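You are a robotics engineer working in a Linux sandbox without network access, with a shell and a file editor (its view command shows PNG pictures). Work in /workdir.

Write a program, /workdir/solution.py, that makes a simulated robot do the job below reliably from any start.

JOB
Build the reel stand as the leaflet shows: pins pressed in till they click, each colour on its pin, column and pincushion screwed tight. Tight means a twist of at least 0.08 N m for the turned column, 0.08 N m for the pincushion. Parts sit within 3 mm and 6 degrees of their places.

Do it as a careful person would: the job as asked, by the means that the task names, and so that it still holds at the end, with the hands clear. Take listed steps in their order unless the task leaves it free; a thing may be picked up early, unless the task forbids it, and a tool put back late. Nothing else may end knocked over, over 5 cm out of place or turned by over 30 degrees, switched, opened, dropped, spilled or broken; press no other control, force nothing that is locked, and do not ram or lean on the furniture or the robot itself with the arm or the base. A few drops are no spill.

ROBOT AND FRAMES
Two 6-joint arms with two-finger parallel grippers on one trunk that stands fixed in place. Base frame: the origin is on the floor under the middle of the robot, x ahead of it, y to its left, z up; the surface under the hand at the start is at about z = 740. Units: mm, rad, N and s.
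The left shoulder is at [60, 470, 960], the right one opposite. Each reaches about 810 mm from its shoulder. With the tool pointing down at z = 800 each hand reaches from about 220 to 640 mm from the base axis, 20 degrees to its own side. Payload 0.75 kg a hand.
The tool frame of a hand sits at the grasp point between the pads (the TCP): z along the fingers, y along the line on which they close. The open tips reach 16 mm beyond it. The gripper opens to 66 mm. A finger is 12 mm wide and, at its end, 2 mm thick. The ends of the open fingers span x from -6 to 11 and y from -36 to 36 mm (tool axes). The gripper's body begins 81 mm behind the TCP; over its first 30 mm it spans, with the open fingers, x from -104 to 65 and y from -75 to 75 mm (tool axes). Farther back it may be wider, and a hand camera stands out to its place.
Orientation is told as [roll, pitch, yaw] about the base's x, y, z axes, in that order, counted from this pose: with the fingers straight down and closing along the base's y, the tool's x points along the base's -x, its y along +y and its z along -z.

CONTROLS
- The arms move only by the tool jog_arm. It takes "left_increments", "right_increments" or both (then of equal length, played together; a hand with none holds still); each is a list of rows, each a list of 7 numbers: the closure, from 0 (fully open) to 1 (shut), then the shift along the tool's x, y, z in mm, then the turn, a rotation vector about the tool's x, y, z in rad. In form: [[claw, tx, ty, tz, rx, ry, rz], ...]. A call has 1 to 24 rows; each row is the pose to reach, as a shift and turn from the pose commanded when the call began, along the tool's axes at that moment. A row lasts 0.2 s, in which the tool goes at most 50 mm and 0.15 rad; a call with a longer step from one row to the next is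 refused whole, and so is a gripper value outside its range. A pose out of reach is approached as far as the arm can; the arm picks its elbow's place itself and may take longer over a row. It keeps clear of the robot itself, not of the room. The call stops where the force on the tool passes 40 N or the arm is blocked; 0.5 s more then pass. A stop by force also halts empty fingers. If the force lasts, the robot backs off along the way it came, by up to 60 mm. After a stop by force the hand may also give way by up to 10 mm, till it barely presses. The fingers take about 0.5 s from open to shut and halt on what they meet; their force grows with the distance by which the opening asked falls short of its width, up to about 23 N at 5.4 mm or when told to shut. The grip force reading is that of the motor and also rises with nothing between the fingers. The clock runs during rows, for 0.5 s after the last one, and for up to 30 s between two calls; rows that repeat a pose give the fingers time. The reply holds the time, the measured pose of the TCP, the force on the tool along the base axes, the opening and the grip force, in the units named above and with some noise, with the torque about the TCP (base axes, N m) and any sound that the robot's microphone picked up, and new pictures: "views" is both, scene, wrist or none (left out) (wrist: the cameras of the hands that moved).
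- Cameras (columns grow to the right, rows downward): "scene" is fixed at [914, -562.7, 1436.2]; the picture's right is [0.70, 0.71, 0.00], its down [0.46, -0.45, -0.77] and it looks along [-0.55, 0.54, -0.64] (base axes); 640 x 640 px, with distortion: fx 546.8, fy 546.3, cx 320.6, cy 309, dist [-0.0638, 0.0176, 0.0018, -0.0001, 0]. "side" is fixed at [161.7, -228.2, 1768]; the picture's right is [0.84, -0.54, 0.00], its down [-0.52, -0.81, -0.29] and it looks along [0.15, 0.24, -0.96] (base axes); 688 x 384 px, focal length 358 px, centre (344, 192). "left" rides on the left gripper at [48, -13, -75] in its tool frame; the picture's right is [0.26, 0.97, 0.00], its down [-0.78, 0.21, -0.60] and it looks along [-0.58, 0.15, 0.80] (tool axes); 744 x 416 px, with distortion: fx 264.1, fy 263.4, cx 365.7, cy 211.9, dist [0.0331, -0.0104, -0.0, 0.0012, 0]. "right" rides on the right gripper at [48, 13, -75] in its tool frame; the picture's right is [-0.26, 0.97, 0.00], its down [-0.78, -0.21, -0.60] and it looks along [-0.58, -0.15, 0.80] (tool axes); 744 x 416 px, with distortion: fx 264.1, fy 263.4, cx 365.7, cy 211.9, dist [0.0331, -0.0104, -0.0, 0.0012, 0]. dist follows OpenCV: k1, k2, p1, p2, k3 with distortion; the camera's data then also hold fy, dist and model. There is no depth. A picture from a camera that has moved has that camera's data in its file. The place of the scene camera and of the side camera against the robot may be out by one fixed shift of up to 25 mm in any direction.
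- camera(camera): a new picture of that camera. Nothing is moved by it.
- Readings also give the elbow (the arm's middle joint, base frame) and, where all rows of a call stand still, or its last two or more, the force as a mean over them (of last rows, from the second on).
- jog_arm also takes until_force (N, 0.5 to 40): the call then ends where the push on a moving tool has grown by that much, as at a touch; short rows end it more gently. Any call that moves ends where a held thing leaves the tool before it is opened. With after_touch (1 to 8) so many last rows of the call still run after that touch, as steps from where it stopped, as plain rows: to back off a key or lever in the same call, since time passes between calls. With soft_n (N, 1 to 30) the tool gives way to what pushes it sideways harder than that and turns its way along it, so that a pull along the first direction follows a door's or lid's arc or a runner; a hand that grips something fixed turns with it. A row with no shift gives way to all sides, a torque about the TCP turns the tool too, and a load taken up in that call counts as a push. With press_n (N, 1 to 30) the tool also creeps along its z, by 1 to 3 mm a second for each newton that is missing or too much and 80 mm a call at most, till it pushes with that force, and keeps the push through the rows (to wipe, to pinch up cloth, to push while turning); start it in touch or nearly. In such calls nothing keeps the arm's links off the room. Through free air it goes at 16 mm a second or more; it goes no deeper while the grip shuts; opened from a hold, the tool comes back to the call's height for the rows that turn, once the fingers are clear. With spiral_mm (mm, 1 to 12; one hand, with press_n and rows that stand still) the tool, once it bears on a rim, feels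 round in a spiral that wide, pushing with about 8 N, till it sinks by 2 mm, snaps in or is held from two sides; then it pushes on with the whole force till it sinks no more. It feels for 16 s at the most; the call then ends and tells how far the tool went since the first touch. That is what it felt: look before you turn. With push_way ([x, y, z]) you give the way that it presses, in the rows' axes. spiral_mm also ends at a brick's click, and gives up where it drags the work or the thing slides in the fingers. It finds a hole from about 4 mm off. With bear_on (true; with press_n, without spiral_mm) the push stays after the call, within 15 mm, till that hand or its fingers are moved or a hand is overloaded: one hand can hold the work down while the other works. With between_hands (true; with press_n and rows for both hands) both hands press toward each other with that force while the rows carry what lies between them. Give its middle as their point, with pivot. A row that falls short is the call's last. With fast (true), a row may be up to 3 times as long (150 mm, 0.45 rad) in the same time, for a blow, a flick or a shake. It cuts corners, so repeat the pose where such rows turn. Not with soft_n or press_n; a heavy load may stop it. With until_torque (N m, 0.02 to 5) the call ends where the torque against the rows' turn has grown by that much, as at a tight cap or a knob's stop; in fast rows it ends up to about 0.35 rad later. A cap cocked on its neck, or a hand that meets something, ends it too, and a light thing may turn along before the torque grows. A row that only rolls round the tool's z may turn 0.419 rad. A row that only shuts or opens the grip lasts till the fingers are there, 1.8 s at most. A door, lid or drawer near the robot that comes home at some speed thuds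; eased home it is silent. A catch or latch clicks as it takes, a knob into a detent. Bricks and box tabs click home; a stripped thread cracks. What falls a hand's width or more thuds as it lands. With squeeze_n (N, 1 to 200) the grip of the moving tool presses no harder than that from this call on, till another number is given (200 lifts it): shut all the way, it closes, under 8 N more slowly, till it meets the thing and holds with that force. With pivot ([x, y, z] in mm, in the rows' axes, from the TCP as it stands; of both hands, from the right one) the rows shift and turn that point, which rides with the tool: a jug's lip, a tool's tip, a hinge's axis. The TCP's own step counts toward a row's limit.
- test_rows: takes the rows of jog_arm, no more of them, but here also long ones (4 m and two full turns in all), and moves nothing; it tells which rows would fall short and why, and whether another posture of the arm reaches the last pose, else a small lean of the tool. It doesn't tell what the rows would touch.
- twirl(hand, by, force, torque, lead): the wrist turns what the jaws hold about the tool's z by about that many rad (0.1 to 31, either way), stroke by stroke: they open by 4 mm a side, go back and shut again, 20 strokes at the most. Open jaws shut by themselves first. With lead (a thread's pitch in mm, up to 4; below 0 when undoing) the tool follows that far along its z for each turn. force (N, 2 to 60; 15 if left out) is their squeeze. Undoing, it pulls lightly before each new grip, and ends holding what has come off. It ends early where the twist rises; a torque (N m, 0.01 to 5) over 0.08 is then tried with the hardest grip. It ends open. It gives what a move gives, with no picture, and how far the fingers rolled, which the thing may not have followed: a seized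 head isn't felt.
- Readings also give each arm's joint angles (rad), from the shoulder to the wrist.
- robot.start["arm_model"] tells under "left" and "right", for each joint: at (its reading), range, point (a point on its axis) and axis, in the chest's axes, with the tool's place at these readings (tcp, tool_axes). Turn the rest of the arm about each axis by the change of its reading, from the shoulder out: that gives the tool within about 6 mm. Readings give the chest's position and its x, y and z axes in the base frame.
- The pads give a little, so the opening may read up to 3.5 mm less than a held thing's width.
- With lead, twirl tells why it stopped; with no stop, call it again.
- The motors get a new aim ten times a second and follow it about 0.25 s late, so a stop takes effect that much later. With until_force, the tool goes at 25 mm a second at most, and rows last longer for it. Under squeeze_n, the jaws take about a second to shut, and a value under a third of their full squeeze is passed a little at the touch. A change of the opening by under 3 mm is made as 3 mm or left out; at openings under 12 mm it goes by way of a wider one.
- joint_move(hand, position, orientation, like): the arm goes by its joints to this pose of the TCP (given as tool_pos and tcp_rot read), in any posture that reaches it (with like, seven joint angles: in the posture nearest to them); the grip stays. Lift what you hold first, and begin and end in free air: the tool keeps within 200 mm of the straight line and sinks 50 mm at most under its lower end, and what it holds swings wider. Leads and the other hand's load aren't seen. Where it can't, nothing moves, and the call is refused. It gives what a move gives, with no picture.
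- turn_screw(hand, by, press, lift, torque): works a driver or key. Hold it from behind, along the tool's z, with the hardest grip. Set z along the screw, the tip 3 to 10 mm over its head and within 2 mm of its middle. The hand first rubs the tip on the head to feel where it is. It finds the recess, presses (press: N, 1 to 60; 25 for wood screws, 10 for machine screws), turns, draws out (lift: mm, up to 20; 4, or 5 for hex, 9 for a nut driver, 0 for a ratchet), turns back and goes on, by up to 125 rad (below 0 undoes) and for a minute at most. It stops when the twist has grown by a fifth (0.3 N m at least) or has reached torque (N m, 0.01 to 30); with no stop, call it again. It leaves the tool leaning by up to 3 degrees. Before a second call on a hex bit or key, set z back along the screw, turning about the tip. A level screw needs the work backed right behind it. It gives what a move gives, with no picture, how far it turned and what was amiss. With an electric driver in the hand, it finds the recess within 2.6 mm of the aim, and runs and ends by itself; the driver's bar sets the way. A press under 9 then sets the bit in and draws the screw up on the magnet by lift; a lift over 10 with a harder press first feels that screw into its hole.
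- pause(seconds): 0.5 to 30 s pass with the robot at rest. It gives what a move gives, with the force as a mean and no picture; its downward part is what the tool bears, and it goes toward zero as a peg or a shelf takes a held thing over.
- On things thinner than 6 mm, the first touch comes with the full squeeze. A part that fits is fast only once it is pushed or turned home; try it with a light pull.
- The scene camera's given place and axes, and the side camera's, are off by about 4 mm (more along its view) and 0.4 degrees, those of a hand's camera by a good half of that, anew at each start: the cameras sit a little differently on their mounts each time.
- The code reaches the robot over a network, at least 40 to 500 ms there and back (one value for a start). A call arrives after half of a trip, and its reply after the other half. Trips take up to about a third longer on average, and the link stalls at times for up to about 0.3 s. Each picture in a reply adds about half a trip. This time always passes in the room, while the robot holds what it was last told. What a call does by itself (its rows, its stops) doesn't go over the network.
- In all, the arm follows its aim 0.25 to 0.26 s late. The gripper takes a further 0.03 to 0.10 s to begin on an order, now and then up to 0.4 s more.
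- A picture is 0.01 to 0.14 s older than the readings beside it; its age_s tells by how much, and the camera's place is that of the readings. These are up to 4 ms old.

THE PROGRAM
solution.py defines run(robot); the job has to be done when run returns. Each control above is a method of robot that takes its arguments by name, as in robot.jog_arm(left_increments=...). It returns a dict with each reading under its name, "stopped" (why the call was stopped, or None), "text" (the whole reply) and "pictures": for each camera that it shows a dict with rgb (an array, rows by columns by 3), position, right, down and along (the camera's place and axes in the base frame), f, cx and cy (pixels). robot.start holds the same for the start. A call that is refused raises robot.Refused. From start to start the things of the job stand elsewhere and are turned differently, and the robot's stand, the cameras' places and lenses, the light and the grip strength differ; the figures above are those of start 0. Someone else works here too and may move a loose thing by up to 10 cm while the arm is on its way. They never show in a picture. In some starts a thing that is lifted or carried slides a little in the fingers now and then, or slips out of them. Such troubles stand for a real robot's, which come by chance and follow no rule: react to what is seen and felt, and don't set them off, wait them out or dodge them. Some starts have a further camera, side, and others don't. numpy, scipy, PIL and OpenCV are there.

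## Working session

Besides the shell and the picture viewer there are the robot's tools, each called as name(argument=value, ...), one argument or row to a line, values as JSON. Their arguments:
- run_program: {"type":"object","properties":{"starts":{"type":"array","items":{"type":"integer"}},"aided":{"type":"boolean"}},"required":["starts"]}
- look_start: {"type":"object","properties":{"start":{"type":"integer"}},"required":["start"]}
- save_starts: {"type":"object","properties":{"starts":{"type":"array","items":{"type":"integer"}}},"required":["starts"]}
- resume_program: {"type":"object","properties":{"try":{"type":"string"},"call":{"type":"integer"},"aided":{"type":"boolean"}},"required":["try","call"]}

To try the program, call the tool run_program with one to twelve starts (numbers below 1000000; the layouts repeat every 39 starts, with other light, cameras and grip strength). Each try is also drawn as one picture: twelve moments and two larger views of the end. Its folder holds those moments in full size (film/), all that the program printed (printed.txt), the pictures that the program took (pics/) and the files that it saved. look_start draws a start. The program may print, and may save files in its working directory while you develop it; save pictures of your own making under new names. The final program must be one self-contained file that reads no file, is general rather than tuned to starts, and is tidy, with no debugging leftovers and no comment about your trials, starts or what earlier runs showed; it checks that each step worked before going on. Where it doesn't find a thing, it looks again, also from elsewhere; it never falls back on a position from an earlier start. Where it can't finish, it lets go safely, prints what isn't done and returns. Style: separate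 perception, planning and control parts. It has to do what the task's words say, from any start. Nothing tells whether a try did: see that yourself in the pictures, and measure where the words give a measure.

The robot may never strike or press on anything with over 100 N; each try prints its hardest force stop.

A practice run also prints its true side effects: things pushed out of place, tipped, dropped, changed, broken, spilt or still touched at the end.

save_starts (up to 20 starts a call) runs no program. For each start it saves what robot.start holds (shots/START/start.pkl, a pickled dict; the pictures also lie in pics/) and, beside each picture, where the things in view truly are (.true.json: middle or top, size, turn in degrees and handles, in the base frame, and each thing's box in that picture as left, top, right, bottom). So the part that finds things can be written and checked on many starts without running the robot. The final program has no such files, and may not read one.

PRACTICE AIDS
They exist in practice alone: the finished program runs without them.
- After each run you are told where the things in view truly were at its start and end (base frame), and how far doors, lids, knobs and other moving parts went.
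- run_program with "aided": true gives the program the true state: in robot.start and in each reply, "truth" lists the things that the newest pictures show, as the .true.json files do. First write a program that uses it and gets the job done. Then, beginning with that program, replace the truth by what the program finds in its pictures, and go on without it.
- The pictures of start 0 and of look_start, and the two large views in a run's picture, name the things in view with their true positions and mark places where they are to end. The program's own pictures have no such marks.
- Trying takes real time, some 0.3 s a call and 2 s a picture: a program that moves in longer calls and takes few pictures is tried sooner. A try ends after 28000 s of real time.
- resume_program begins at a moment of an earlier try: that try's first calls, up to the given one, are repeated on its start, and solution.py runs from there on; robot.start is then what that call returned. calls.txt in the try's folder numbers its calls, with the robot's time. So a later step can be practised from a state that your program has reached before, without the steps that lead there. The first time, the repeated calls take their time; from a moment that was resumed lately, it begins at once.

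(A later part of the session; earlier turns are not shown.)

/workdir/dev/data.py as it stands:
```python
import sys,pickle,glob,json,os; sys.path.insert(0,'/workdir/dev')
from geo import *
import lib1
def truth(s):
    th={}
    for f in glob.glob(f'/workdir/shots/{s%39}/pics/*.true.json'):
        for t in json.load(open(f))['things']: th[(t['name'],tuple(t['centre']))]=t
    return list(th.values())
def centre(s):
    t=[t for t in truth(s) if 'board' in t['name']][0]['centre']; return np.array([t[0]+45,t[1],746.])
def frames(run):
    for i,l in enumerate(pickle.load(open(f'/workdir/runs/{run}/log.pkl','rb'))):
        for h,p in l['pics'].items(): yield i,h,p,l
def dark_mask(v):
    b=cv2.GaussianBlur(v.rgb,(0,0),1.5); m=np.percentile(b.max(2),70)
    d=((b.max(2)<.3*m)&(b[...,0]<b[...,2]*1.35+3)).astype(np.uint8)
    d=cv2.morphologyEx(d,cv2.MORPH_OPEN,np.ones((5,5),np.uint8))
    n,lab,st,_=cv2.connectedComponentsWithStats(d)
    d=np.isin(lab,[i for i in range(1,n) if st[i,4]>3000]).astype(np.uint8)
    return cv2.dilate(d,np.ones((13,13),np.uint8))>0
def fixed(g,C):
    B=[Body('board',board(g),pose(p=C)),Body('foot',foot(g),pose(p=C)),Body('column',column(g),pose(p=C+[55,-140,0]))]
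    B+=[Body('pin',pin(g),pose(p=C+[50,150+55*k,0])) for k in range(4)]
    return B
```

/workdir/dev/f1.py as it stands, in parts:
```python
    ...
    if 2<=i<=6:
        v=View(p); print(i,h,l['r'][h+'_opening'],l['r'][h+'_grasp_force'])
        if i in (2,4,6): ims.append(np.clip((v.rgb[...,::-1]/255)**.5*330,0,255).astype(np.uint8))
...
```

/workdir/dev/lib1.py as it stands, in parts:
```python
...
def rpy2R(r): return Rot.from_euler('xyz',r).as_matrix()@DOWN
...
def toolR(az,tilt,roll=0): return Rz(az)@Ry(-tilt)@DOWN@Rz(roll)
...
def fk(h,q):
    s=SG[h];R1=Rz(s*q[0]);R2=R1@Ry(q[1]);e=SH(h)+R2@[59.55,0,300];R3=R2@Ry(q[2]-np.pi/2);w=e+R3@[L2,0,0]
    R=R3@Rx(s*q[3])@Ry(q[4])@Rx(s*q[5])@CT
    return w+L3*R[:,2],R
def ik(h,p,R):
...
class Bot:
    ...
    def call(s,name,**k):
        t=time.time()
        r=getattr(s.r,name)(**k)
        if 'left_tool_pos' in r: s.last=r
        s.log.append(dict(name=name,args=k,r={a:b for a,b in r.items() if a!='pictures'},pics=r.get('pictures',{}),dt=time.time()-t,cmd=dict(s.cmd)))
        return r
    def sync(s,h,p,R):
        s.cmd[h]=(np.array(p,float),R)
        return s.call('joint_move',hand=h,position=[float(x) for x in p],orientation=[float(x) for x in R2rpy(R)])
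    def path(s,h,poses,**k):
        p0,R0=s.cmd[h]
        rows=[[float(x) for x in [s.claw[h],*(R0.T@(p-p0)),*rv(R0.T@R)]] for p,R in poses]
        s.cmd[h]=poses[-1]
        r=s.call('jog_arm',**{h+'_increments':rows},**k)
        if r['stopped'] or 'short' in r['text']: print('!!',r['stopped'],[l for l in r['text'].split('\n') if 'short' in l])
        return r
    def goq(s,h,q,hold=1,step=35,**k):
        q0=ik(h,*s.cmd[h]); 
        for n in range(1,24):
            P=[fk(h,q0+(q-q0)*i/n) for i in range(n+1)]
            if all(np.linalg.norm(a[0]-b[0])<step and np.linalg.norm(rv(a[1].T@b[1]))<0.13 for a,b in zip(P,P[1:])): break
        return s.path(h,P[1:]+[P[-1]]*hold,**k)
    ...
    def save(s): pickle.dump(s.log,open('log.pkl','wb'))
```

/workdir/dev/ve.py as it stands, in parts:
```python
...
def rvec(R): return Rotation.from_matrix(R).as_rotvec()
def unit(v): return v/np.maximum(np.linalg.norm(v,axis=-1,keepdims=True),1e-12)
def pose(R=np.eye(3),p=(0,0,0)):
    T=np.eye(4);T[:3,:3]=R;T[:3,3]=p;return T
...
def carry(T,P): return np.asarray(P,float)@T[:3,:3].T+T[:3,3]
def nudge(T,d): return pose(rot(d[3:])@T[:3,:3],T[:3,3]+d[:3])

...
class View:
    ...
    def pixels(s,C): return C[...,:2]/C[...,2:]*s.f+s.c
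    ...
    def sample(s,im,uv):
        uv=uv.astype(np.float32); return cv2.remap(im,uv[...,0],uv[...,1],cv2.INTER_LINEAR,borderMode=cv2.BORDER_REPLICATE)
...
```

View /workdir/v/a.png

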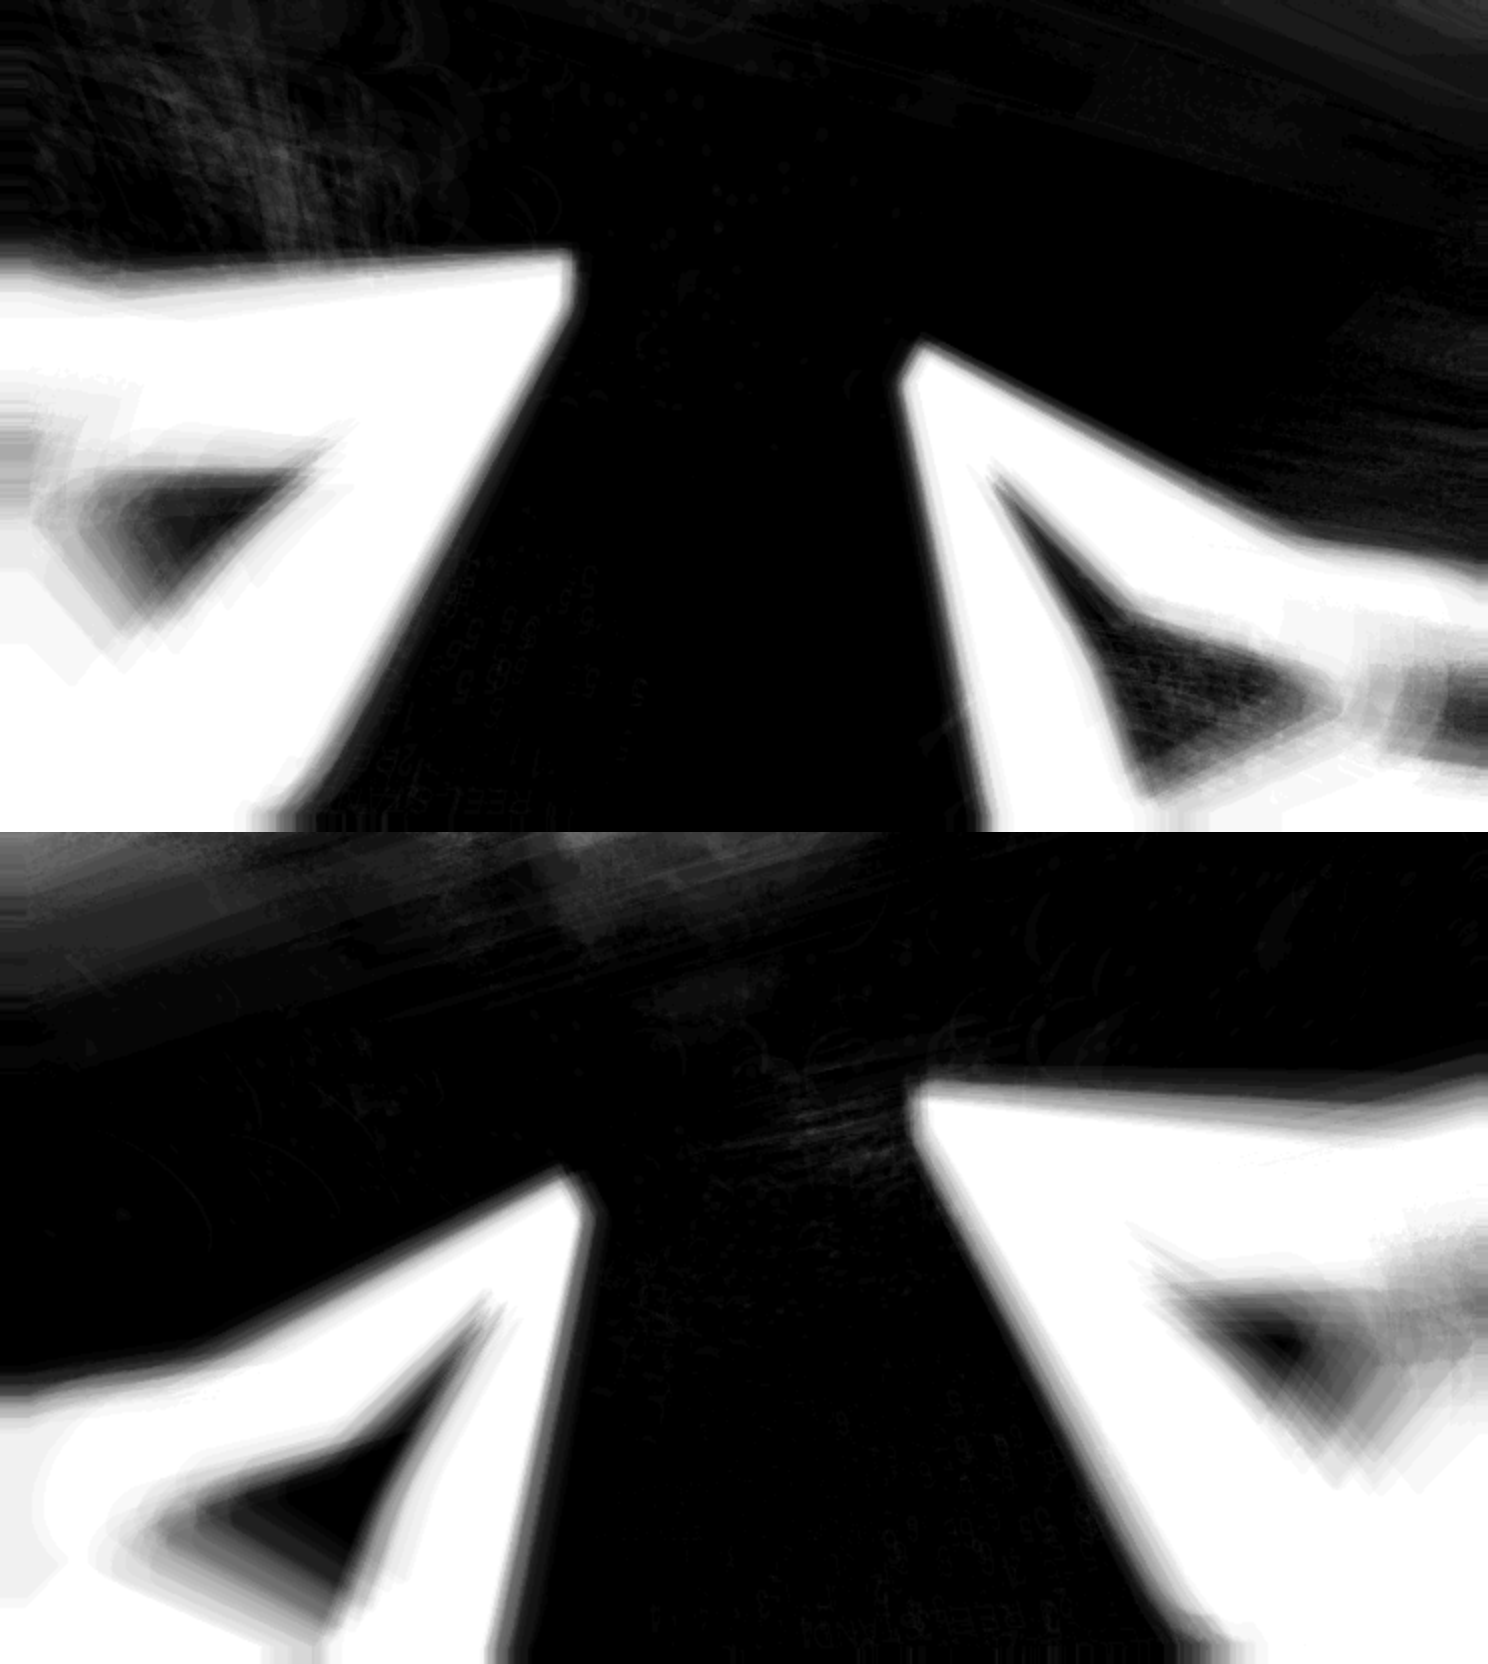

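```bash
cd /workdir/dev; cat ba.py | sed -n 1,92p; cat > f3.py <<'E'
from data import *
M=np.array([[-2.564e-01,-7.758e-01,-5.766e-01,47.72],[9.666e-01,-2.059e-01,-1.528e-01,12.63],[0,-5.965e-01,8.026e-01,-75.11],[0,0,0,1]])
def hit(u,v,y):
    d=M[:3,:3]@[(u/2-372)/264,((v-832)/2-208)/264,1];return (M[:3,3]+d*(y-M[1,3])/d[1]).round(1)
for n,u,v,y in (('A',917,1083,33),('B',912,1135,33),('A',563,1172,-33),('B',590,1215,-33),('back',1180,1630,33),('back',500,1660,-33),('hole',490,1300,-33),('hole',350,1435,-33),('hole',170,1530,-33),('hole',330,1630,-33)): print(n,hit(u,v,y))
for s in range(39):
    st=pickle.load(open(f'/workdir/shots/{s}/start.pkl','rb'));h='left'
    v=View(st['pictures'][h]);Tt=pose(lib1.rpy2R(st[h+'_tcp_rot']),st[h+'_tool_pos']);M=inv(Tt)@v.T
    if abs(M[0,3]-47.7)>1 or abs(M[1,3]+12.6)>1: print(s,M[:3,3])
E
python f3.py
```

```text
from data import *
import time
np.set_printoptions(precision=2,suppress=True,linewidth=170)
def builder(b):
    n=b.name
    if n in('red','yellow','green','blue'): return lambda g:reel(g,'L',n)
    if n in('pink','purple','orange'): return lambda g:reel(g,'S',n)
    return globals()[n]
LC={}
def loose(g,s,views):
    if s not in LC: LC[s]=loose0(g,s)
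    return [Body(b.name,builder(b)(g),b.T.copy()) for b in LC[s]]
def loose0(g,s):
    B=[]
    for t in truth(s):
        if t['tilt'] or 'board' in t['name'] or t['name'] in('reel pin','turned column'): continue
        c=np.array(t['centre']);p=np.r_[c[:2],t['foot_top_z'][0]]
        if 'reel' in t['name']:
            names=('red','yellow','green','blue') if 'large' in t['name'] else ('pink','purple','orange');obs=[]
            for cam in ('scene','side','left','right'):
                for x in json.load(open(f'/workdir/shots/{s}/pics/000_{cam}.true.json'))['things']:
                    if x['centre']==t['centre'] and 'box' in x:
                        im=cv2.imread(f'/workdir/shots/{s}/pics/000_{cam}.png')[...,::-1];l,tp,r,bt=x['box']
                        px=im[max(0,(3*tp+bt)//4):(tp+3*bt)//4+1,max(0,(3*l+r)//4):(l+3*r)//4+1].reshape(-1,3).astype(float)
                        if len(px) and px.max(1).mean()>50: obs.append(np.median(px,0))
            o=np.median(unit(np.array(obs)),0);n=max(names,key=lambda n:unit(np.array(COL[n],float))@o)
        else: n={'upper tier':'tier','silver thimble':'thimble','pincushion':'cushion'}[t['name']]
        b=Body(n,None,pose(lib1.Rz(np.radians(t['yaw']+90)),p));b.solids=builder(b)(g);B.append(b)
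    return B
def moved(so,so2,X):
    if isinstance(so,Lathe):
        Y=X-so.at;r=np.hypot(Y[:,0],Y[:,1]);rz=np.c_[r,Y[:,2]]
        u=np.clip(((rz[:,None]-so.rz[:-1])*so.step).sum(2)/((so.step**2).sum(1)+1e-9),0,1)
        j=np.linalg.norm(so.rz[:-1]+u[...,None]*so.step-rz[:,None],axis=2).argmin(1);u=u[np.arange(len(j)),j]
        n=so2.rz[j]+u[:,None]*so2.step[j]
        return np.c_[Y[:,:2]/r[:,None]*n[:,:1],n[:,1]]+so2.at-X
    n=len(so.corners);I,Jx=np.triu_indices(n,1);a=so.corners[I];st=so.corners[Jx]-a
    u=np.clip(((X[:,None]-a)*st).sum(2)/(st**2).sum(1),0,1)
    j=np.linalg.norm(a+u[...,None]*st-X[:,None],axis=2).argmin(1);u=u[np.arange(len(j)),j][:,None]
    return so2.corners[I[j]]*(1-u)+so2.corners[Jx[j]]*u-X
RUNS=[('006_start1',1),('006_start4',4),('006_start8',8),('006_start13',13),('007_start3',3),('007_start5',5),('007_start12',12),('007_start22',22),('007_start29',29),('007_start38',38)]
def one(args):
    run,s,g,poses=args;C=centre(s);keys=[k for k in g if k not in FIX];n=len(keys)
    H=np.zeros((n,n));bb=np.zeros(n);out={};cache={};st=[]
    for i,h,p,l in frames(run):
        if run[:3]=='006' and i>18: continue
        if run[:3]=='007' and i<8: continue
        v=View(p);m=dark_mask(v);B=fixed(g,C)+loose(g,s,None);T0=v.T.copy()
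        free={b:np.diag(np.r_[.5,.5,.05,.002,.002,.02 if b.name=='tier' else 1e-4]**2) for b in B[7:]}
        for b in B[3:7]: free[b]=np.diag(np.r_[.2,.2,.05,.01,.01,1e-4]**2)
        if (i,h) in poses: v.T=poses[i,h];re=(5,3)
        else: coarse(v,B,lambda b:True,m);fit(v,B,np.diag(np.r_[[15]*3,[.06]*3]**2),mask=m,reaches=(14,8));re=(5,3)
        E=fit(v,B,np.diag(np.r_[[15]*3,[.06]*3]**2),free,mask=m,reaches=re);out[i,h]=v.T;st.append((E.good>.3).mean())
        E=Edges(v,B,lambda b:True,pitch=4);E.keep(~m[E.uv[:,1].astype(int),E.uv[:,0].astype(int)])
        E.search(v,cv2.GaussianBlur(v.rgb,(0,0),.7)@MIX.astype(np.float32),6)
        at,w=E.match(np.zeros(len(E.uv)),WID);w=w*np.clip(E.strength/8,.15,1)
        if st[-1]<.4: continue
        Jc=twist_jac(v,E,v.T[:3,3]);Jg=np.zeros((len(w),n));Pw=carry(v.T,E.P)
        Jn=[-Jc];pri=[np.diag(np.r_[[15]*3,[.06]*3]**-2.)]
        for bi,b in enumerate(B):
            k=E.who==bi
            if not k.any(): continue
            if b in free: Jn.append(twist_jac(v,E,b.T[:3,3])*k[:,None]);pri.append(np.linalg.inv(free[b]))
            if b.name not in cache:
                base=builder(b)(g);cache[b.name]={}
                for ki,key in enumerate(keys):
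                    S2=builder(b)({**g,key:g[key]+.01})
                    ch=[j for j,(a,c) in enumerate(zip(base,S2)) if (not np.array_equal(a.rz,c.rz) or not np.array_equal(a.at,c.at) if isinstance(a,Lathe) else not np.array_equal(a.corners,c.corners))]
                    if ch: cache[b.name][ki]=(S2,ch)
            for ki,(S2,ch) in cache[b.name].items():
                for j in ch:
                    kk=k&(E.solid==j)
                    if kk.any(): Jg[kk,ki]=((moved(b.solids[j],S2[j],carry(inv(b.T),Pw[kk]))@b.T[:3,:3].T)*Jc[kk,:3]).sum(1)/.01
        from scipy.linalg import block_diag
        Jn=np.hstack(Jn);A=np.linalg.inv(Jn.T@(Jn*w[:,None])+block_diag(*pri));X=Jg.T@(Jn*w[:,None])
        H+=Jg.T@(Jg*w[:,None])-X@A@X.T;bb+=Jg.T@(w*at)-X@A@Jn.T@(w*at)
    return H,bb,out,st
FIX=['Lh','Sh','Lr','Sr']
if __name__=='__main__':
    from multiprocessing import Pool
    cv2.setNumThreads(1)
    g,poses=pickle.load(open('ba.pkl','rb')) if os.path.exists('ba.pkl') else (dict(G),{})
    g={k:g.get(k,v) for k,v in G.items()}
    for a in sys.argv[2:]: k,v=a.split('=');g[k]=float(v)
    for WID in map(float,sys.argv[1].split(',')):
        t=time.time()
        with Pool(2) as P: res=P.map(one,[(r,s,g,poses.get(r,{})) for r,s in RUNS],1)
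        keys=[k for k in g if k not in FIX];H=sum(r[0] for r in res)+np.eye(len(keys))*3;d=np.clip(np.linalg.solve(H,sum(r[1] for r in res))*1.3,-1.5,1.5)
        for k,x in zip(keys,d): g[k]+=x
        poses={r[0]:x[2] for r,x in zip(RUNS,res)};pickle.dump((g,poses),open('ba.pkl','wb'))
        print(WID,np.array([np.mean(r[3]) for r in res]),round(time.time()-t))
    print(' '.join(f'{k}={g[k]:.2f}({x:+.2f})' for k,x in zip(keys,d)))
A [10.4 33.  13.2]
B [-2.7 33.  20.2]
A [  9.9 -33.   14.1]
B [ -1.3 -33.   15.7]
back [ -7.7  33.  -59.9]
back [-16.1 -33.  -54.9]
hole [  9.8 -33.  -21.9]
hole [ 15.9 -33.  -46.6]
hole [ 23.  -33.  -58.3]
hole [  7.4 -33.  -59.1]
0 [ 46.0539555  -12.79948386 -75.12161071]
1 [ 49.11543924 -12.99236622 -75.25345207]
2 [ 49.07501344 -11.622433   -75.07710774]
3 [ 49.49007279 -12.12026424 -75.58175633]
4 [ 49.21059481 -13.69289137 -75.39059679]
5 [ 46.34750578 -11.27232097 -75.33328274]
6 [ 49.04292112 -13.02011754 -75.60210597]
7 [ 47.3763463  -14.24018259 -75.25834844]
8 [ 49.00822992 -13.32420273 -75.19307829]
9 [ 46.35672601 -11.39723535 -75.30057756]
10 [ 47.98006768 -11.54318784 -75.11090413]
11 [ 47.74761865 -14.38345148 -75.32370966]
12 [ 46.14952042 -11.22835286 -75.31723479]
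13 [ 46.53471774 -11.93669111 -75.34909057]
15 [ 48.92877805 -11.99377798 -75.22389227]
16 [ 46.12237339 -11.78057099 -75.35432848]
17 [ 47.77770187 -14.05770183 -75.18831174]
19 [ 49.5256512  -12.0700611  -75.25140197]
20 [ 46.4829925  -11.62733375 -75.38140698]
21 [ 45.93677256 -12.66855224 -75.49444159]
22 [ 46.26104315 -13.21347885 -75.21216566]
23 [ 45.80871506 -12.01288088 -75.15438988]
26 [ 47.63433718 -11.29106206 -75.1956903 ]
27 [ 48.17728017 -13.73630632 -75.58679491]
28 [ 46.48626245 -11.73423298 -75.53757462]
29 [ 48.36400005 -13.93885678 -75.30851061]
30 [ 47.76097981 -14.28762597 -75.25285743]
31 [ 48.01101331 -11.39109526 -75.24350836]
32 [ 48.71498048 -13.56041884 -75.56682948]
33 [ 47.90779892 -11.08379441 -75.32365036]
34 [ 47.14809992 -13.78378997 -75.06792796]
35 [ 47.87868113 -14.14120228 -75.28876603]
36 [ 47.7536301  -14.09072334 -75.2735832 ]
37 [ 47.36247126 -10.93003893 -75.41227065]
38 [ 49.59579831 -12.74902389 -75.50085549]
```

```bash
cd /workdir/dev; cat > f4.py <<'E'
from data import *
sys.path.insert(0,'/workdir'); from tools_m import montage
from scipy.optimize import least_squares
np.set_printoptions(precision=2,suppress=True,linewidth=170)
MN={'right':np.array([[-2.561e-01,-7.758e-01,-5.767e-01,47.72],[9.667e-01,-2.055e-01,-1.528e-01,12.63],[0,-5.966e-01,8.026e-01,-75.15],[0,0,0,1]])}
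MN['right'][:3,:3]=Rotation.from_matrix(MN['right'][:3,:3]).as_matrix()
MN['left']=np.diag([1,-1,1,1.])@MN['right']@np.diag([-1,1,1,1.])
# lines: front-outer, back-inner, tip ; y measured from w/2
L0=np.array([[[10.4,1.5,13.5],[17,14,-30]],[[-2,0,16],[-19,5,-50]],[[10,0,13.6],[-2,0,16]]],float)
S=[]
for s in range(39):
    st=pickle.load(open(f'/workdir/shots/{s}/start.pkl','rb'))
    for h in MN: S.append(((s,h),66.,st['pictures'][h]))
for s in (3,5,12,22,29,38):
    for i,h,p,l in frames(f'007_start{s}'):
        if 3<=i<=5: S.append(((s,h),l['r'][h+'_opening'],p))
V=[]
for k,w,p in S:
    v=View(p);v.g=cv2.GaussianBlur(v.rgb.mean(2),(0,0),.7);del v.rgb;V.append((k,w,v))
del S
keys=sorted({k for k,_,_ in V});mount={k:np.zeros(6) for k in keys}
def pts(L,w,u):
    return np.array([[(l[0]+(l[1]-l[0])*x+[0,w/2,0])*[1,sg,1] for x in u[j]] for sg in (1,-1) for j,l in enumerate(L)])
U=[np.linspace(.06,.75,14),np.linspace(.06,.95,14),np.linspace(.25,.75,14)]
def proj(v,h,m,P): return v.pixels(carry(inv(nudge(MN[h],m)),P))
L=L0.copy()
for it,reach in enumerate((14,10,6,4,3,3,2,2)):
    H=np.eye(18)*(.02 if it>1 else 1);b=np.zeros(18);tmp=[];rs=[]
    for key in keys:
        J=[];R=[];W=[]
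        for k,w,v in V:
            if k!=key: continue
            m=mount[k];h=k[1];uv=proj(v,h,m,pts(L,w,U));t=unit(uv[:,-1]-uv[:,0]);n=t[:,::-1]*[1,-1]
            c=np.array([proj(v,h,m,np.array([4,sg*(w/2+2),-10.])) for sg in (1,1,1,-1,-1,-1)]);n*=np.sign(((uv.mean(1)-c)*n).sum(1))[:,None]
            n=np.repeat(n,14,0);uv=uv.reshape(-1,2);at=np.arange(-reach-2,reach+2.1,.5)
            pr=v.sample(v.g,uv[:,None]+n[:,None]*at[:,None]);lo=pr[:,:-6];g=(pr[:,4:-2]-pr[:,2:-4]);sc=g*(lo<.55*pr[:,6:])*(lo<70);j=np.clip(sc.argmax(1),1,g.shape[1]-2);i=np.arange(len(j))
            a,bb,c=g[i,j-1],g[i,j],g[i,j+1];d=at[3:-3][j]+.5*np.clip(.5*(a-c)/np.minimum(a-2*bb+c,-1e-6),-1,1)
            ok=(sc[i,j]>4)&((uv>5)&(uv<v.size-5)).all(1)
            wt=ok/(1+(d/(reach/3))**2)*np.tile(np.repeat([1,1,.3],14),2)
            if w<30: wt[:42][14:]*=0
            Jk=[((proj(v,h,m+e*1e-4,pts(L,w,U)).reshape(-1,2)-uv)*n).sum(1)/1e-4 for e in np.eye(6)]+[((proj(v,h,m,pts(L+e.reshape(3,2,3)*1e-3,w,U)).reshape(-1,2)-uv)*n).sum(1)/1e-3 for e in np.eye(18)]
            J.append(np.array(Jk).T);R.append(d);W.append(wt);rs.append(np.where(wt>.1,d,np.nan))
        J=np.vstack(J);R=np.concatenate(R);W=np.concatenate(W);P=np.diag(np.r_[[2]*3,[.004]*3]**-2.)
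        A=np.linalg.inv(J[:,:6].T@(J[:,:6]*W[:,None])+P);X=J[:,6:].T@(J[:,:6]*W[:,None]);g=J[:,:6].T@(W*R)-P@mount[key]
        H+=J[:,6:].T@(J[:,6:]*W[:,None])-X@A@X.T;b+=J[:,6:].T@(W*R)-X@A@g;tmp.append((A,X,g))
    d=np.linalg.solve(H,b);L+=d.reshape(3,2,3)
    for key,(A,X,g) in zip(keys,tmp): mount[key]=mount[key]+A@(g-X.T@d)
    rs=np.array(rs);print(reach,np.nanmedian(np.abs(rs)),np.isnan(rs).mean(),np.nanmedian(rs.reshape(-1,6,14),axis=(0,2)))
print(L)
for h in MN:
    m=np.array([mount[k] for k in keys if k[1]==h])*[1,1,1,1e3,1e3,1e3];print(h,m.mean(0),m.std(0))
print(np.sqrt(np.diag(A)))
for s in (3,5,12,22,29,38): print(s,mount[s,'left']*[1,1,1,1e3,1e3,1e3],mount[s,'right']*[1,1,1,1e3,1e3,1e3])
pickle.dump((L,mount,MN),open('finger.pkl','wb'))
E
OMP_NUM_THREADS=1 python f4.py
```

```text
14 3.5464902333915234 0.1908939014202172 [2.02 2.04 0.74 2.41 0.29 0.2 ]
10 0.4990769414580427 0.14233500417710945 [ 0.95  0.21 -0.01  1.01  0.13  0.  ]
6 0.1258869618177414 0.14672096908939014 [ 0.06 -0.01  0.    0.06  0.02 -0.02]
4 0.10493336617946625 0.14818295739348372 [-0.02 -0.01  0.02 -0.    0.   -0.01]
3 0.10005751997232437 0.1513157894736842 [-0.01 -0.01  0.02 -0.   -0.   -0.02]
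3 0.10033582895994186 0.15110693400167086 [-0.01 -0.01  0.02 -0.    0.   -0.01]
2 0.09813615307211876 0.15309106098579783 [-0.01 -0.01  0.02  0.    0.   -0.02]
2 0.09903589636087418 0.1527777777777778 [-0.01 -0.01  0.02 -0.    0.   -0.01]
[[[  8.98   3.14  13.78]
  [ 17.35  21.07 -27.7 ]]

 [[ -1.28  -0.01  15.8 ]
  [-24.34   6.36 -48.41]]

 [[ 10.52   0.16  16.36]
  [ -2.24  -0.1   15.81]]]
right [-0.06  0.27 -0.18 -0.12  0.11  0.8 ] [2.12 1.4  2.33 1.57 1.25 2.04]
left [ 0.06 -0.12  0.18 -0.71 -0.11 -0.86] [1.54 1.27 2.02 1.56 1.44 1.75]
[0.14 0.2  0.23 0.   0.   0.  ]
3 [ 0.34 -0.78  2.12  2.04  3.94 -0.83] [-0.9   1.85  3.15 -1.72  1.47  1.48]
5 [ 1.29  0.57 -1.7  -2.5  -3.69 -0.99] [-2.05  2.11 -0.58 -0.08  0.28  2.36]
12 [ 3.57 -2.68 -2.76 -3.27  0.46  5.35] [-1.45 -0.2   0.91  0.97  2.85  0.51]
22 [ 3.12 -2.1  -1.29 -0.35 -0.27  1.63] [ 1.08 -2.44 -2.94  0.24  0.04  5.24]
29 [ 0.28 -1.03  0.16  1.14  1.67 -2.43] [-1.62  0.54  2.93  1.07  0.98 -1.23]
38 [-1.18 -3.26 -0.13 -0.94  0.54  0.77] [-0.85  0.61  0.64 -3.26  4.19  3.79]
```

```bash
cd /workdir/dev
cat > k1.py <<'E'
from data import *
np.set_printoptions(precision=2,suppress=True,linewidth=190)
def jac(h,q):
    p,R=lib1.fk(h,q);J=[]
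    for e in np.eye(6):
        p2,R2=lib1.fk(h,q+1e-6*e);J.append(np.r_[(p2-p)/1e3,rvec(R2@R.T)]/1e-6)
    return np.array(J).T
for run in ('006_start1','006_start4','006_start8','007_start5'):
  for h in ('right','left'):
    L=pickle.load(open(f'/workdir/runs/{run}/log.pkl','rb'));E=[];Tq=[];Q=[];Ms=[];rows=[]
    for l in L:
        r=l['r']
        if h+'_tool_pos' not in r or h not in l['cmd'] or r['stopped']: continue
        q=lib1.ik(h,np.array(r[h+'_tool_pos']),lib1.rpy2R(r[h+'_tcp_rot']));qc=lib1.ik(h,*l['cmd'][h])
        if q is None or qc is None or (l['name']=='jog_arm' and h+'_increments' not in l['args']): continue
        qa=np.array(r[h+'_joint angles'])[[0,1,3,4,5,6]]
        t=jac(h,q).T@np.r_[r[h+'_contact_force'],r[h+'_ft_torque']];E.append(q-qc);Tq.append(t);Q.append(q);rows.append((qa-q)*1e3)
        if h in l['pics']:
            p=l['pics'][h];Ms.append(lib1.rpy2R(r[h+'_tcp_rot']).T@(np.array(p['position'])-r[h+'_tool_pos']))
    if len(E)<8: continue
    E=np.array(E);Tq=np.array(Tq);Q=np.array(Q);print(run,h,len(E),'M',np.mean(Ms,0),np.std(Ms,0),'qa-q',np.mean(rows,0),np.std(rows,0))
    for j in range(6):
        A=np.c_[E[:,j],np.ones(len(E))];c=np.linalg.lstsq(A,Tq[:,j],rcond=None)[0];print('   ',j,c,np.corrcoef(E[:,j],Tq[:,j])[0,1].round(2),(E[:,j].std()*1e3).round(1),Tq[:,j].std().round(2))
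    if run=='006_start4' and h=='right':
        for i in range(18,len(E)): print(((Q[i]-Q[i-1])*1e3).round().astype(int),(E[i]*1e3).round().astype(int),Tq[i])
E
python k1.py; sed -n 1,200p ../runs/006_start4/calls.txt | head -5
```

```text
006_start1 right 52 M [ 47.79  12.46 -75.16] [0.13 0.17 0.17] qa-q [-0.06 -0.07 -0.58  0.12  1.28 -1.12] [0.66 0.75 1.06 1.96 1.16 2.13]
    0 [24.6   0.04] 0.32 4.2 0.32
    1 [20.84 -0.41] 0.45 11.0 0.51
    2 [47.61 -0.55] 0.45 9.0 0.96
    3 [-4.58  0.01] -0.25 5.0 0.09
    4 [36.85 -0.16] 0.31 5.3 0.62
    5 [ 3.45 -0.  ] 0.52 6.3 0.04
006_start4 right 52 M [ 47.69  12.4  -75.13] [0.16 0.15 0.13] qa-q [ 0.16  0.02 -0.42 -0.02  1.06 -1.08] [0.64 0.82 1.26 1.53 1.14 1.79]
    0 [22.58 -0.03] 0.18 3.1 0.38
    1 [19.83 -0.23] 0.4 10.8 0.54
    2 [102.36  -0.98] 0.79 7.1 0.91
    3 [-5.1  -0.01] -0.22 4.7 0.11
    4 [-19.19  -0.12] -0.12 4.4 0.68
    5 [ 4.19 -0.  ] 0.66 7.0 0.04
[  0   0  -2   5  -3 -10] [ 2 39  8  7  5  2] [ 0.19  0.92 -0.37  0.09 -0.46  0.05]
[-5 -2  1 -4 -8 -4] [ 3 41 12  5  7  4] [ 0.14  0.67 -0.04  0.1  -0.18  0.06]
[  0  -7  -4  -3 -19  -4] [ 2 40 12 -4  5  4] [ 0.02  1.3   0.17  0.01 -0.17  0.02]
[ 0 -1 -6 -7 -6 -8] [-4 36 12 -1  5  8] [0.19 1.26 0.82 0.12 0.22 0.08]
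[  3  -1   0  -3 -10 -28] [-3 37 15 -3  5  9] [0.28 1.28 0.57 0.12 0.13 0.08]
[  1  -3  -2  19 -13   8] [-1 40 15 -1  4 -7] [ 0.26  1.41  0.4  -0.03 -0.04 -0.08]
[ 0 -1 -2 -7 -5 27] [ 2 40 15  3  6 -4] [-0.52  1.14  0.26 -0.11 -0.06 -0.02]
[ -1  -2  -2 -13   2  14] [ 3 38 21  1 -7 -6] [-0.34  1.05  0.27 -0.09 -0.08 -0.03]
[-8 -1 -7  3 20 -9] [ 0 37 10  8 -2 -6] [ 0.34  0.78 -0.18  0.1  -0.36  0.04]
[  0  -1  -5   4  26 -17] [-5 41 11 -1  7  5] [0.07 1.31 0.67 0.06 0.11 0.05]
[ 0 -2  2 -9  3  2] [ -3  37  14   4  -3 -11] [-0.48  0.4   0.   -0.13 -0.12 -0.05]
[ 0  1 -2  8 18  2] [-4 37 15  3 -3  0] [-0.51  0.88  0.16 -0.08 -0.15  0.01]
[  0  -1   0  -6  15 -12] [-2 35 12  3 -5  0] [ 0.2   0.85 -0.23  0.12 -0.42  0.08]
[  0   0   0  -4  -8 -21] [-2 31  7 -2  3  3] [ 0.72  0.54 -0.61  0.2  -0.57  0.05]
[  4   0   2 -11  14   3] [-4 27  1 -6  2  4] [-0.11 -0.08 -0.9  -0.07 -0.63 -0.04]
[  0   0   4 -15   0   3] [ 0 33  1 -3  1 -5] [ 0.49  0.37 -0.95  0.1  -0.78 -0.01]
[  0  -1   4 -10  -1  41] [ 3 33  5 -9 -2  7] [-0.35  0.01 -1.28 -0.1  -0.93 -0.01]
[ 0 -1  1 -4  4 -5] [ 3 33  1  3  7 10] [-0.36  0.66 -0.65 -0.05 -0.65  0.04]
[ -1   0   2 -14 -11   3] [-2 34  5 -1  6 -2] [ 0.27  0.65 -0.67  0.08 -0.63 -0.  ]
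[  1   1  -2   8 -14   9] [-3 34  7 -1  5 -7] [-0.49  0.49 -0.56 -0.17 -0.48 -0.06]
[ 0 -1  1 14 -9  6] [  1  32   4   5   8 -13] [ 0.05  0.08 -0.75 -0.05 -0.51 -0.07]
[ -2  -1   7  -1 -22   2] [ 5 36  4 -4  6 14] [-0.04  0.13 -1.27  0.   -0.88  0.03]
[ -1  -1   6   6 -17  -3] [ 4 32  5 -5  8 -1] [-0.08  0.07 -0.8  -0.1  -0.52 -0.08]
[  0   1  -1 -13  -3  17] [-1 29  1 -4  1  6] [ 0.01 -0.21 -0.91  0.   -0.52 -0.01]
[  0   0   0 -23 -10  23] [-1 29  0 -7  6  3] [-0.27 -0.07 -0.47 -0.1  -0.25 -0.03]
[ 0 -1  8  3 -9 -1] [ 2 26  4  7  0 -6] [ 0.15 -0.46 -1.13  0.04 -0.62  0.04]
[ -1   1   0 -15   0  21] [ 2 26  1 -5 11 -2] [ 0.09 -0.33 -0.47  0.02 -0.23  0.  ]
[  1  -1   6  -5 -17  12] [ 2 24  0 -7  8  0] [-0.09  0.48 -0.39 -0.01 -0.33 -0.01]
[-1  0 14  9  5 24] [-1 22  6 -4 -1 -5] [-0.17  0.32 -0.57 -0.1  -0.47 -0.05]
[ 0 -1  4 23  4  8] [-5 17  3  1  4 -9] [ 0.39 -0.38 -0.38 -0.02 -0.2  -0.09]
[ 8  1 -1 -9  8  2] [-2 17  0 -2  2  5] [ 0.46 -0.41 -0.46  0.07 -0.24  0.01]
[ 0  0  1 -6  8  1] [-3 22 -4  0 10 10] [-0.28 -0.13 -0.23 -0.01 -0.09  0.05]
[  0  -1  10  13  -3 -25] [-4 19  3 -1  0  7] [ 0.29 -0.43 -0.59  0.02 -0.32 -0.  ]
[  5   0   0   5  15 -18] [-4 19 -1 -6  7  6] [-0.11 -0.55 -0.75 -0.03 -0.39  0.01]
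006_start8 right 52 M [ 47.77  12.45 -75.21] [0.19 0.18 0.14] qa-q [ 0.13  0.17 -0.38  0.06  1.19 -0.89] [0.57 1.06 1.78 1.45 1.5  1.72]
    0 [34.83  0.01] 0.33 3.5 0.37
    1 [10.92 -0.15] 0.18 12.6 0.75
    2 [107.81  -1.23] 0.71 7.9 1.2
    3 [ 1.29 -0.01] 0.06 4.9 0.1
    4 [15.36 -0.08] 0.09 5.1 0.89
    5 [ 4.37 -0.01] 0.63 7.1 0.05
007_start5 right 33 M [ 47.56  12.86 -75.03] [0.28 0.24 0.19] qa-q [-0.21  0.31 -0.68  0.48  0.67 -1.06] [0.79 0.97 1.12 1.83 1.11 2.  ]
    0 [0.11 0.02] 0.06 117.5 0.23
    1 [0.24 0.13] 0.08 191.7 0.61
    2 [ 0.06 -0.02] 0.01 213.5 0.99
    3 [-0.19  0.02] -0.48 374.5 0.15
    4 [ 1.03 -0.1 ] 0.25 133.0 0.54
    5 [0.02 0.01] 0.31 631.8 0.03
007_start5 left 37 M [ 47.52 -10.79 -75.38] [0.61 0.26 0.48] qa-q [ 0.21  0.16 -0.03 -0.19  0.57 -0.8 ] [0.75 0.97 1.17 1.21 1.21 1.47]
    0 [-11.24  -0.01] -0.11 4.6 0.48
    1 [23.11 -0.25] 0.42 10.5 0.58
    2 [80.17 -0.98] 0.75 10.3 1.1
    3 [-3.54  0.04] -0.17 5.3 0.11
    4 [-30.33  -0.05] -0.22 5.7 0.77
    5 [2.15 0.01] 0.39 7.4 0.04
1 1.4 s joint_move
2 2.8 s joint_move
3 4.5 s jog_arm
4 7.9 s jog_arm
5 11.4 s jog_arm
```

```bash
cd /workdir; cat dev/lib1.py > solution.py; cat >> solution.py <<'E'
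def run(robot):
    b=Bot(robot);h='right'
    def show(tag):
        q=ik(h,*b.pose(h));qc=ik(h,*b.cmd[h]);r=b.last
        print(tag,round(r['time'],1),np.round((qc-q0)*1e3).astype(int),np.round((q-q0)*1e3,1),np.round(r.get(h+'_mean force',r[h+'_contact_force']),1))
    np.set_printoptions(suppress=True,linewidth=200)
    try:
        b.sync('left',[300,400,1000],toolR(-0.3,0))
        b.sync(h,[450,-120,900],toolR(0.7,0.2));q0=ik(h,*b.cmd[h]);show('jm')
        for k in range(3): b.call('pause',seconds=1);show('pause')
        for k in range(3): b.goq(h,q0,hold=1);show('zero')
        amp=np.array([1,2,1.5,1,1,1])*1e-3
        for k in list(range(3,25,3))+list(range(21,-25,-3))+[-12,0]:
            b.goq(h,q0+amp*k,hold=1);show('ramp')
        for k in range(6):
            b.goq(h,q0+amp*(40 if k%2 else -40),hold=0);b.goq(h,q0,hold=2);show('back')
        for k in range(4):
            s=1 if k%2 else -1
            b.path(h,[fk(h,q0+amp*s*a) for a in (15,15,-11,-11,8,8,-5,-5,3,3,-1.5,-1.5,0,0)]);show('dither')
        b.call('pause',seconds=10);show('pause')
    finally: b.save()
E
```

```text
(no output)
```

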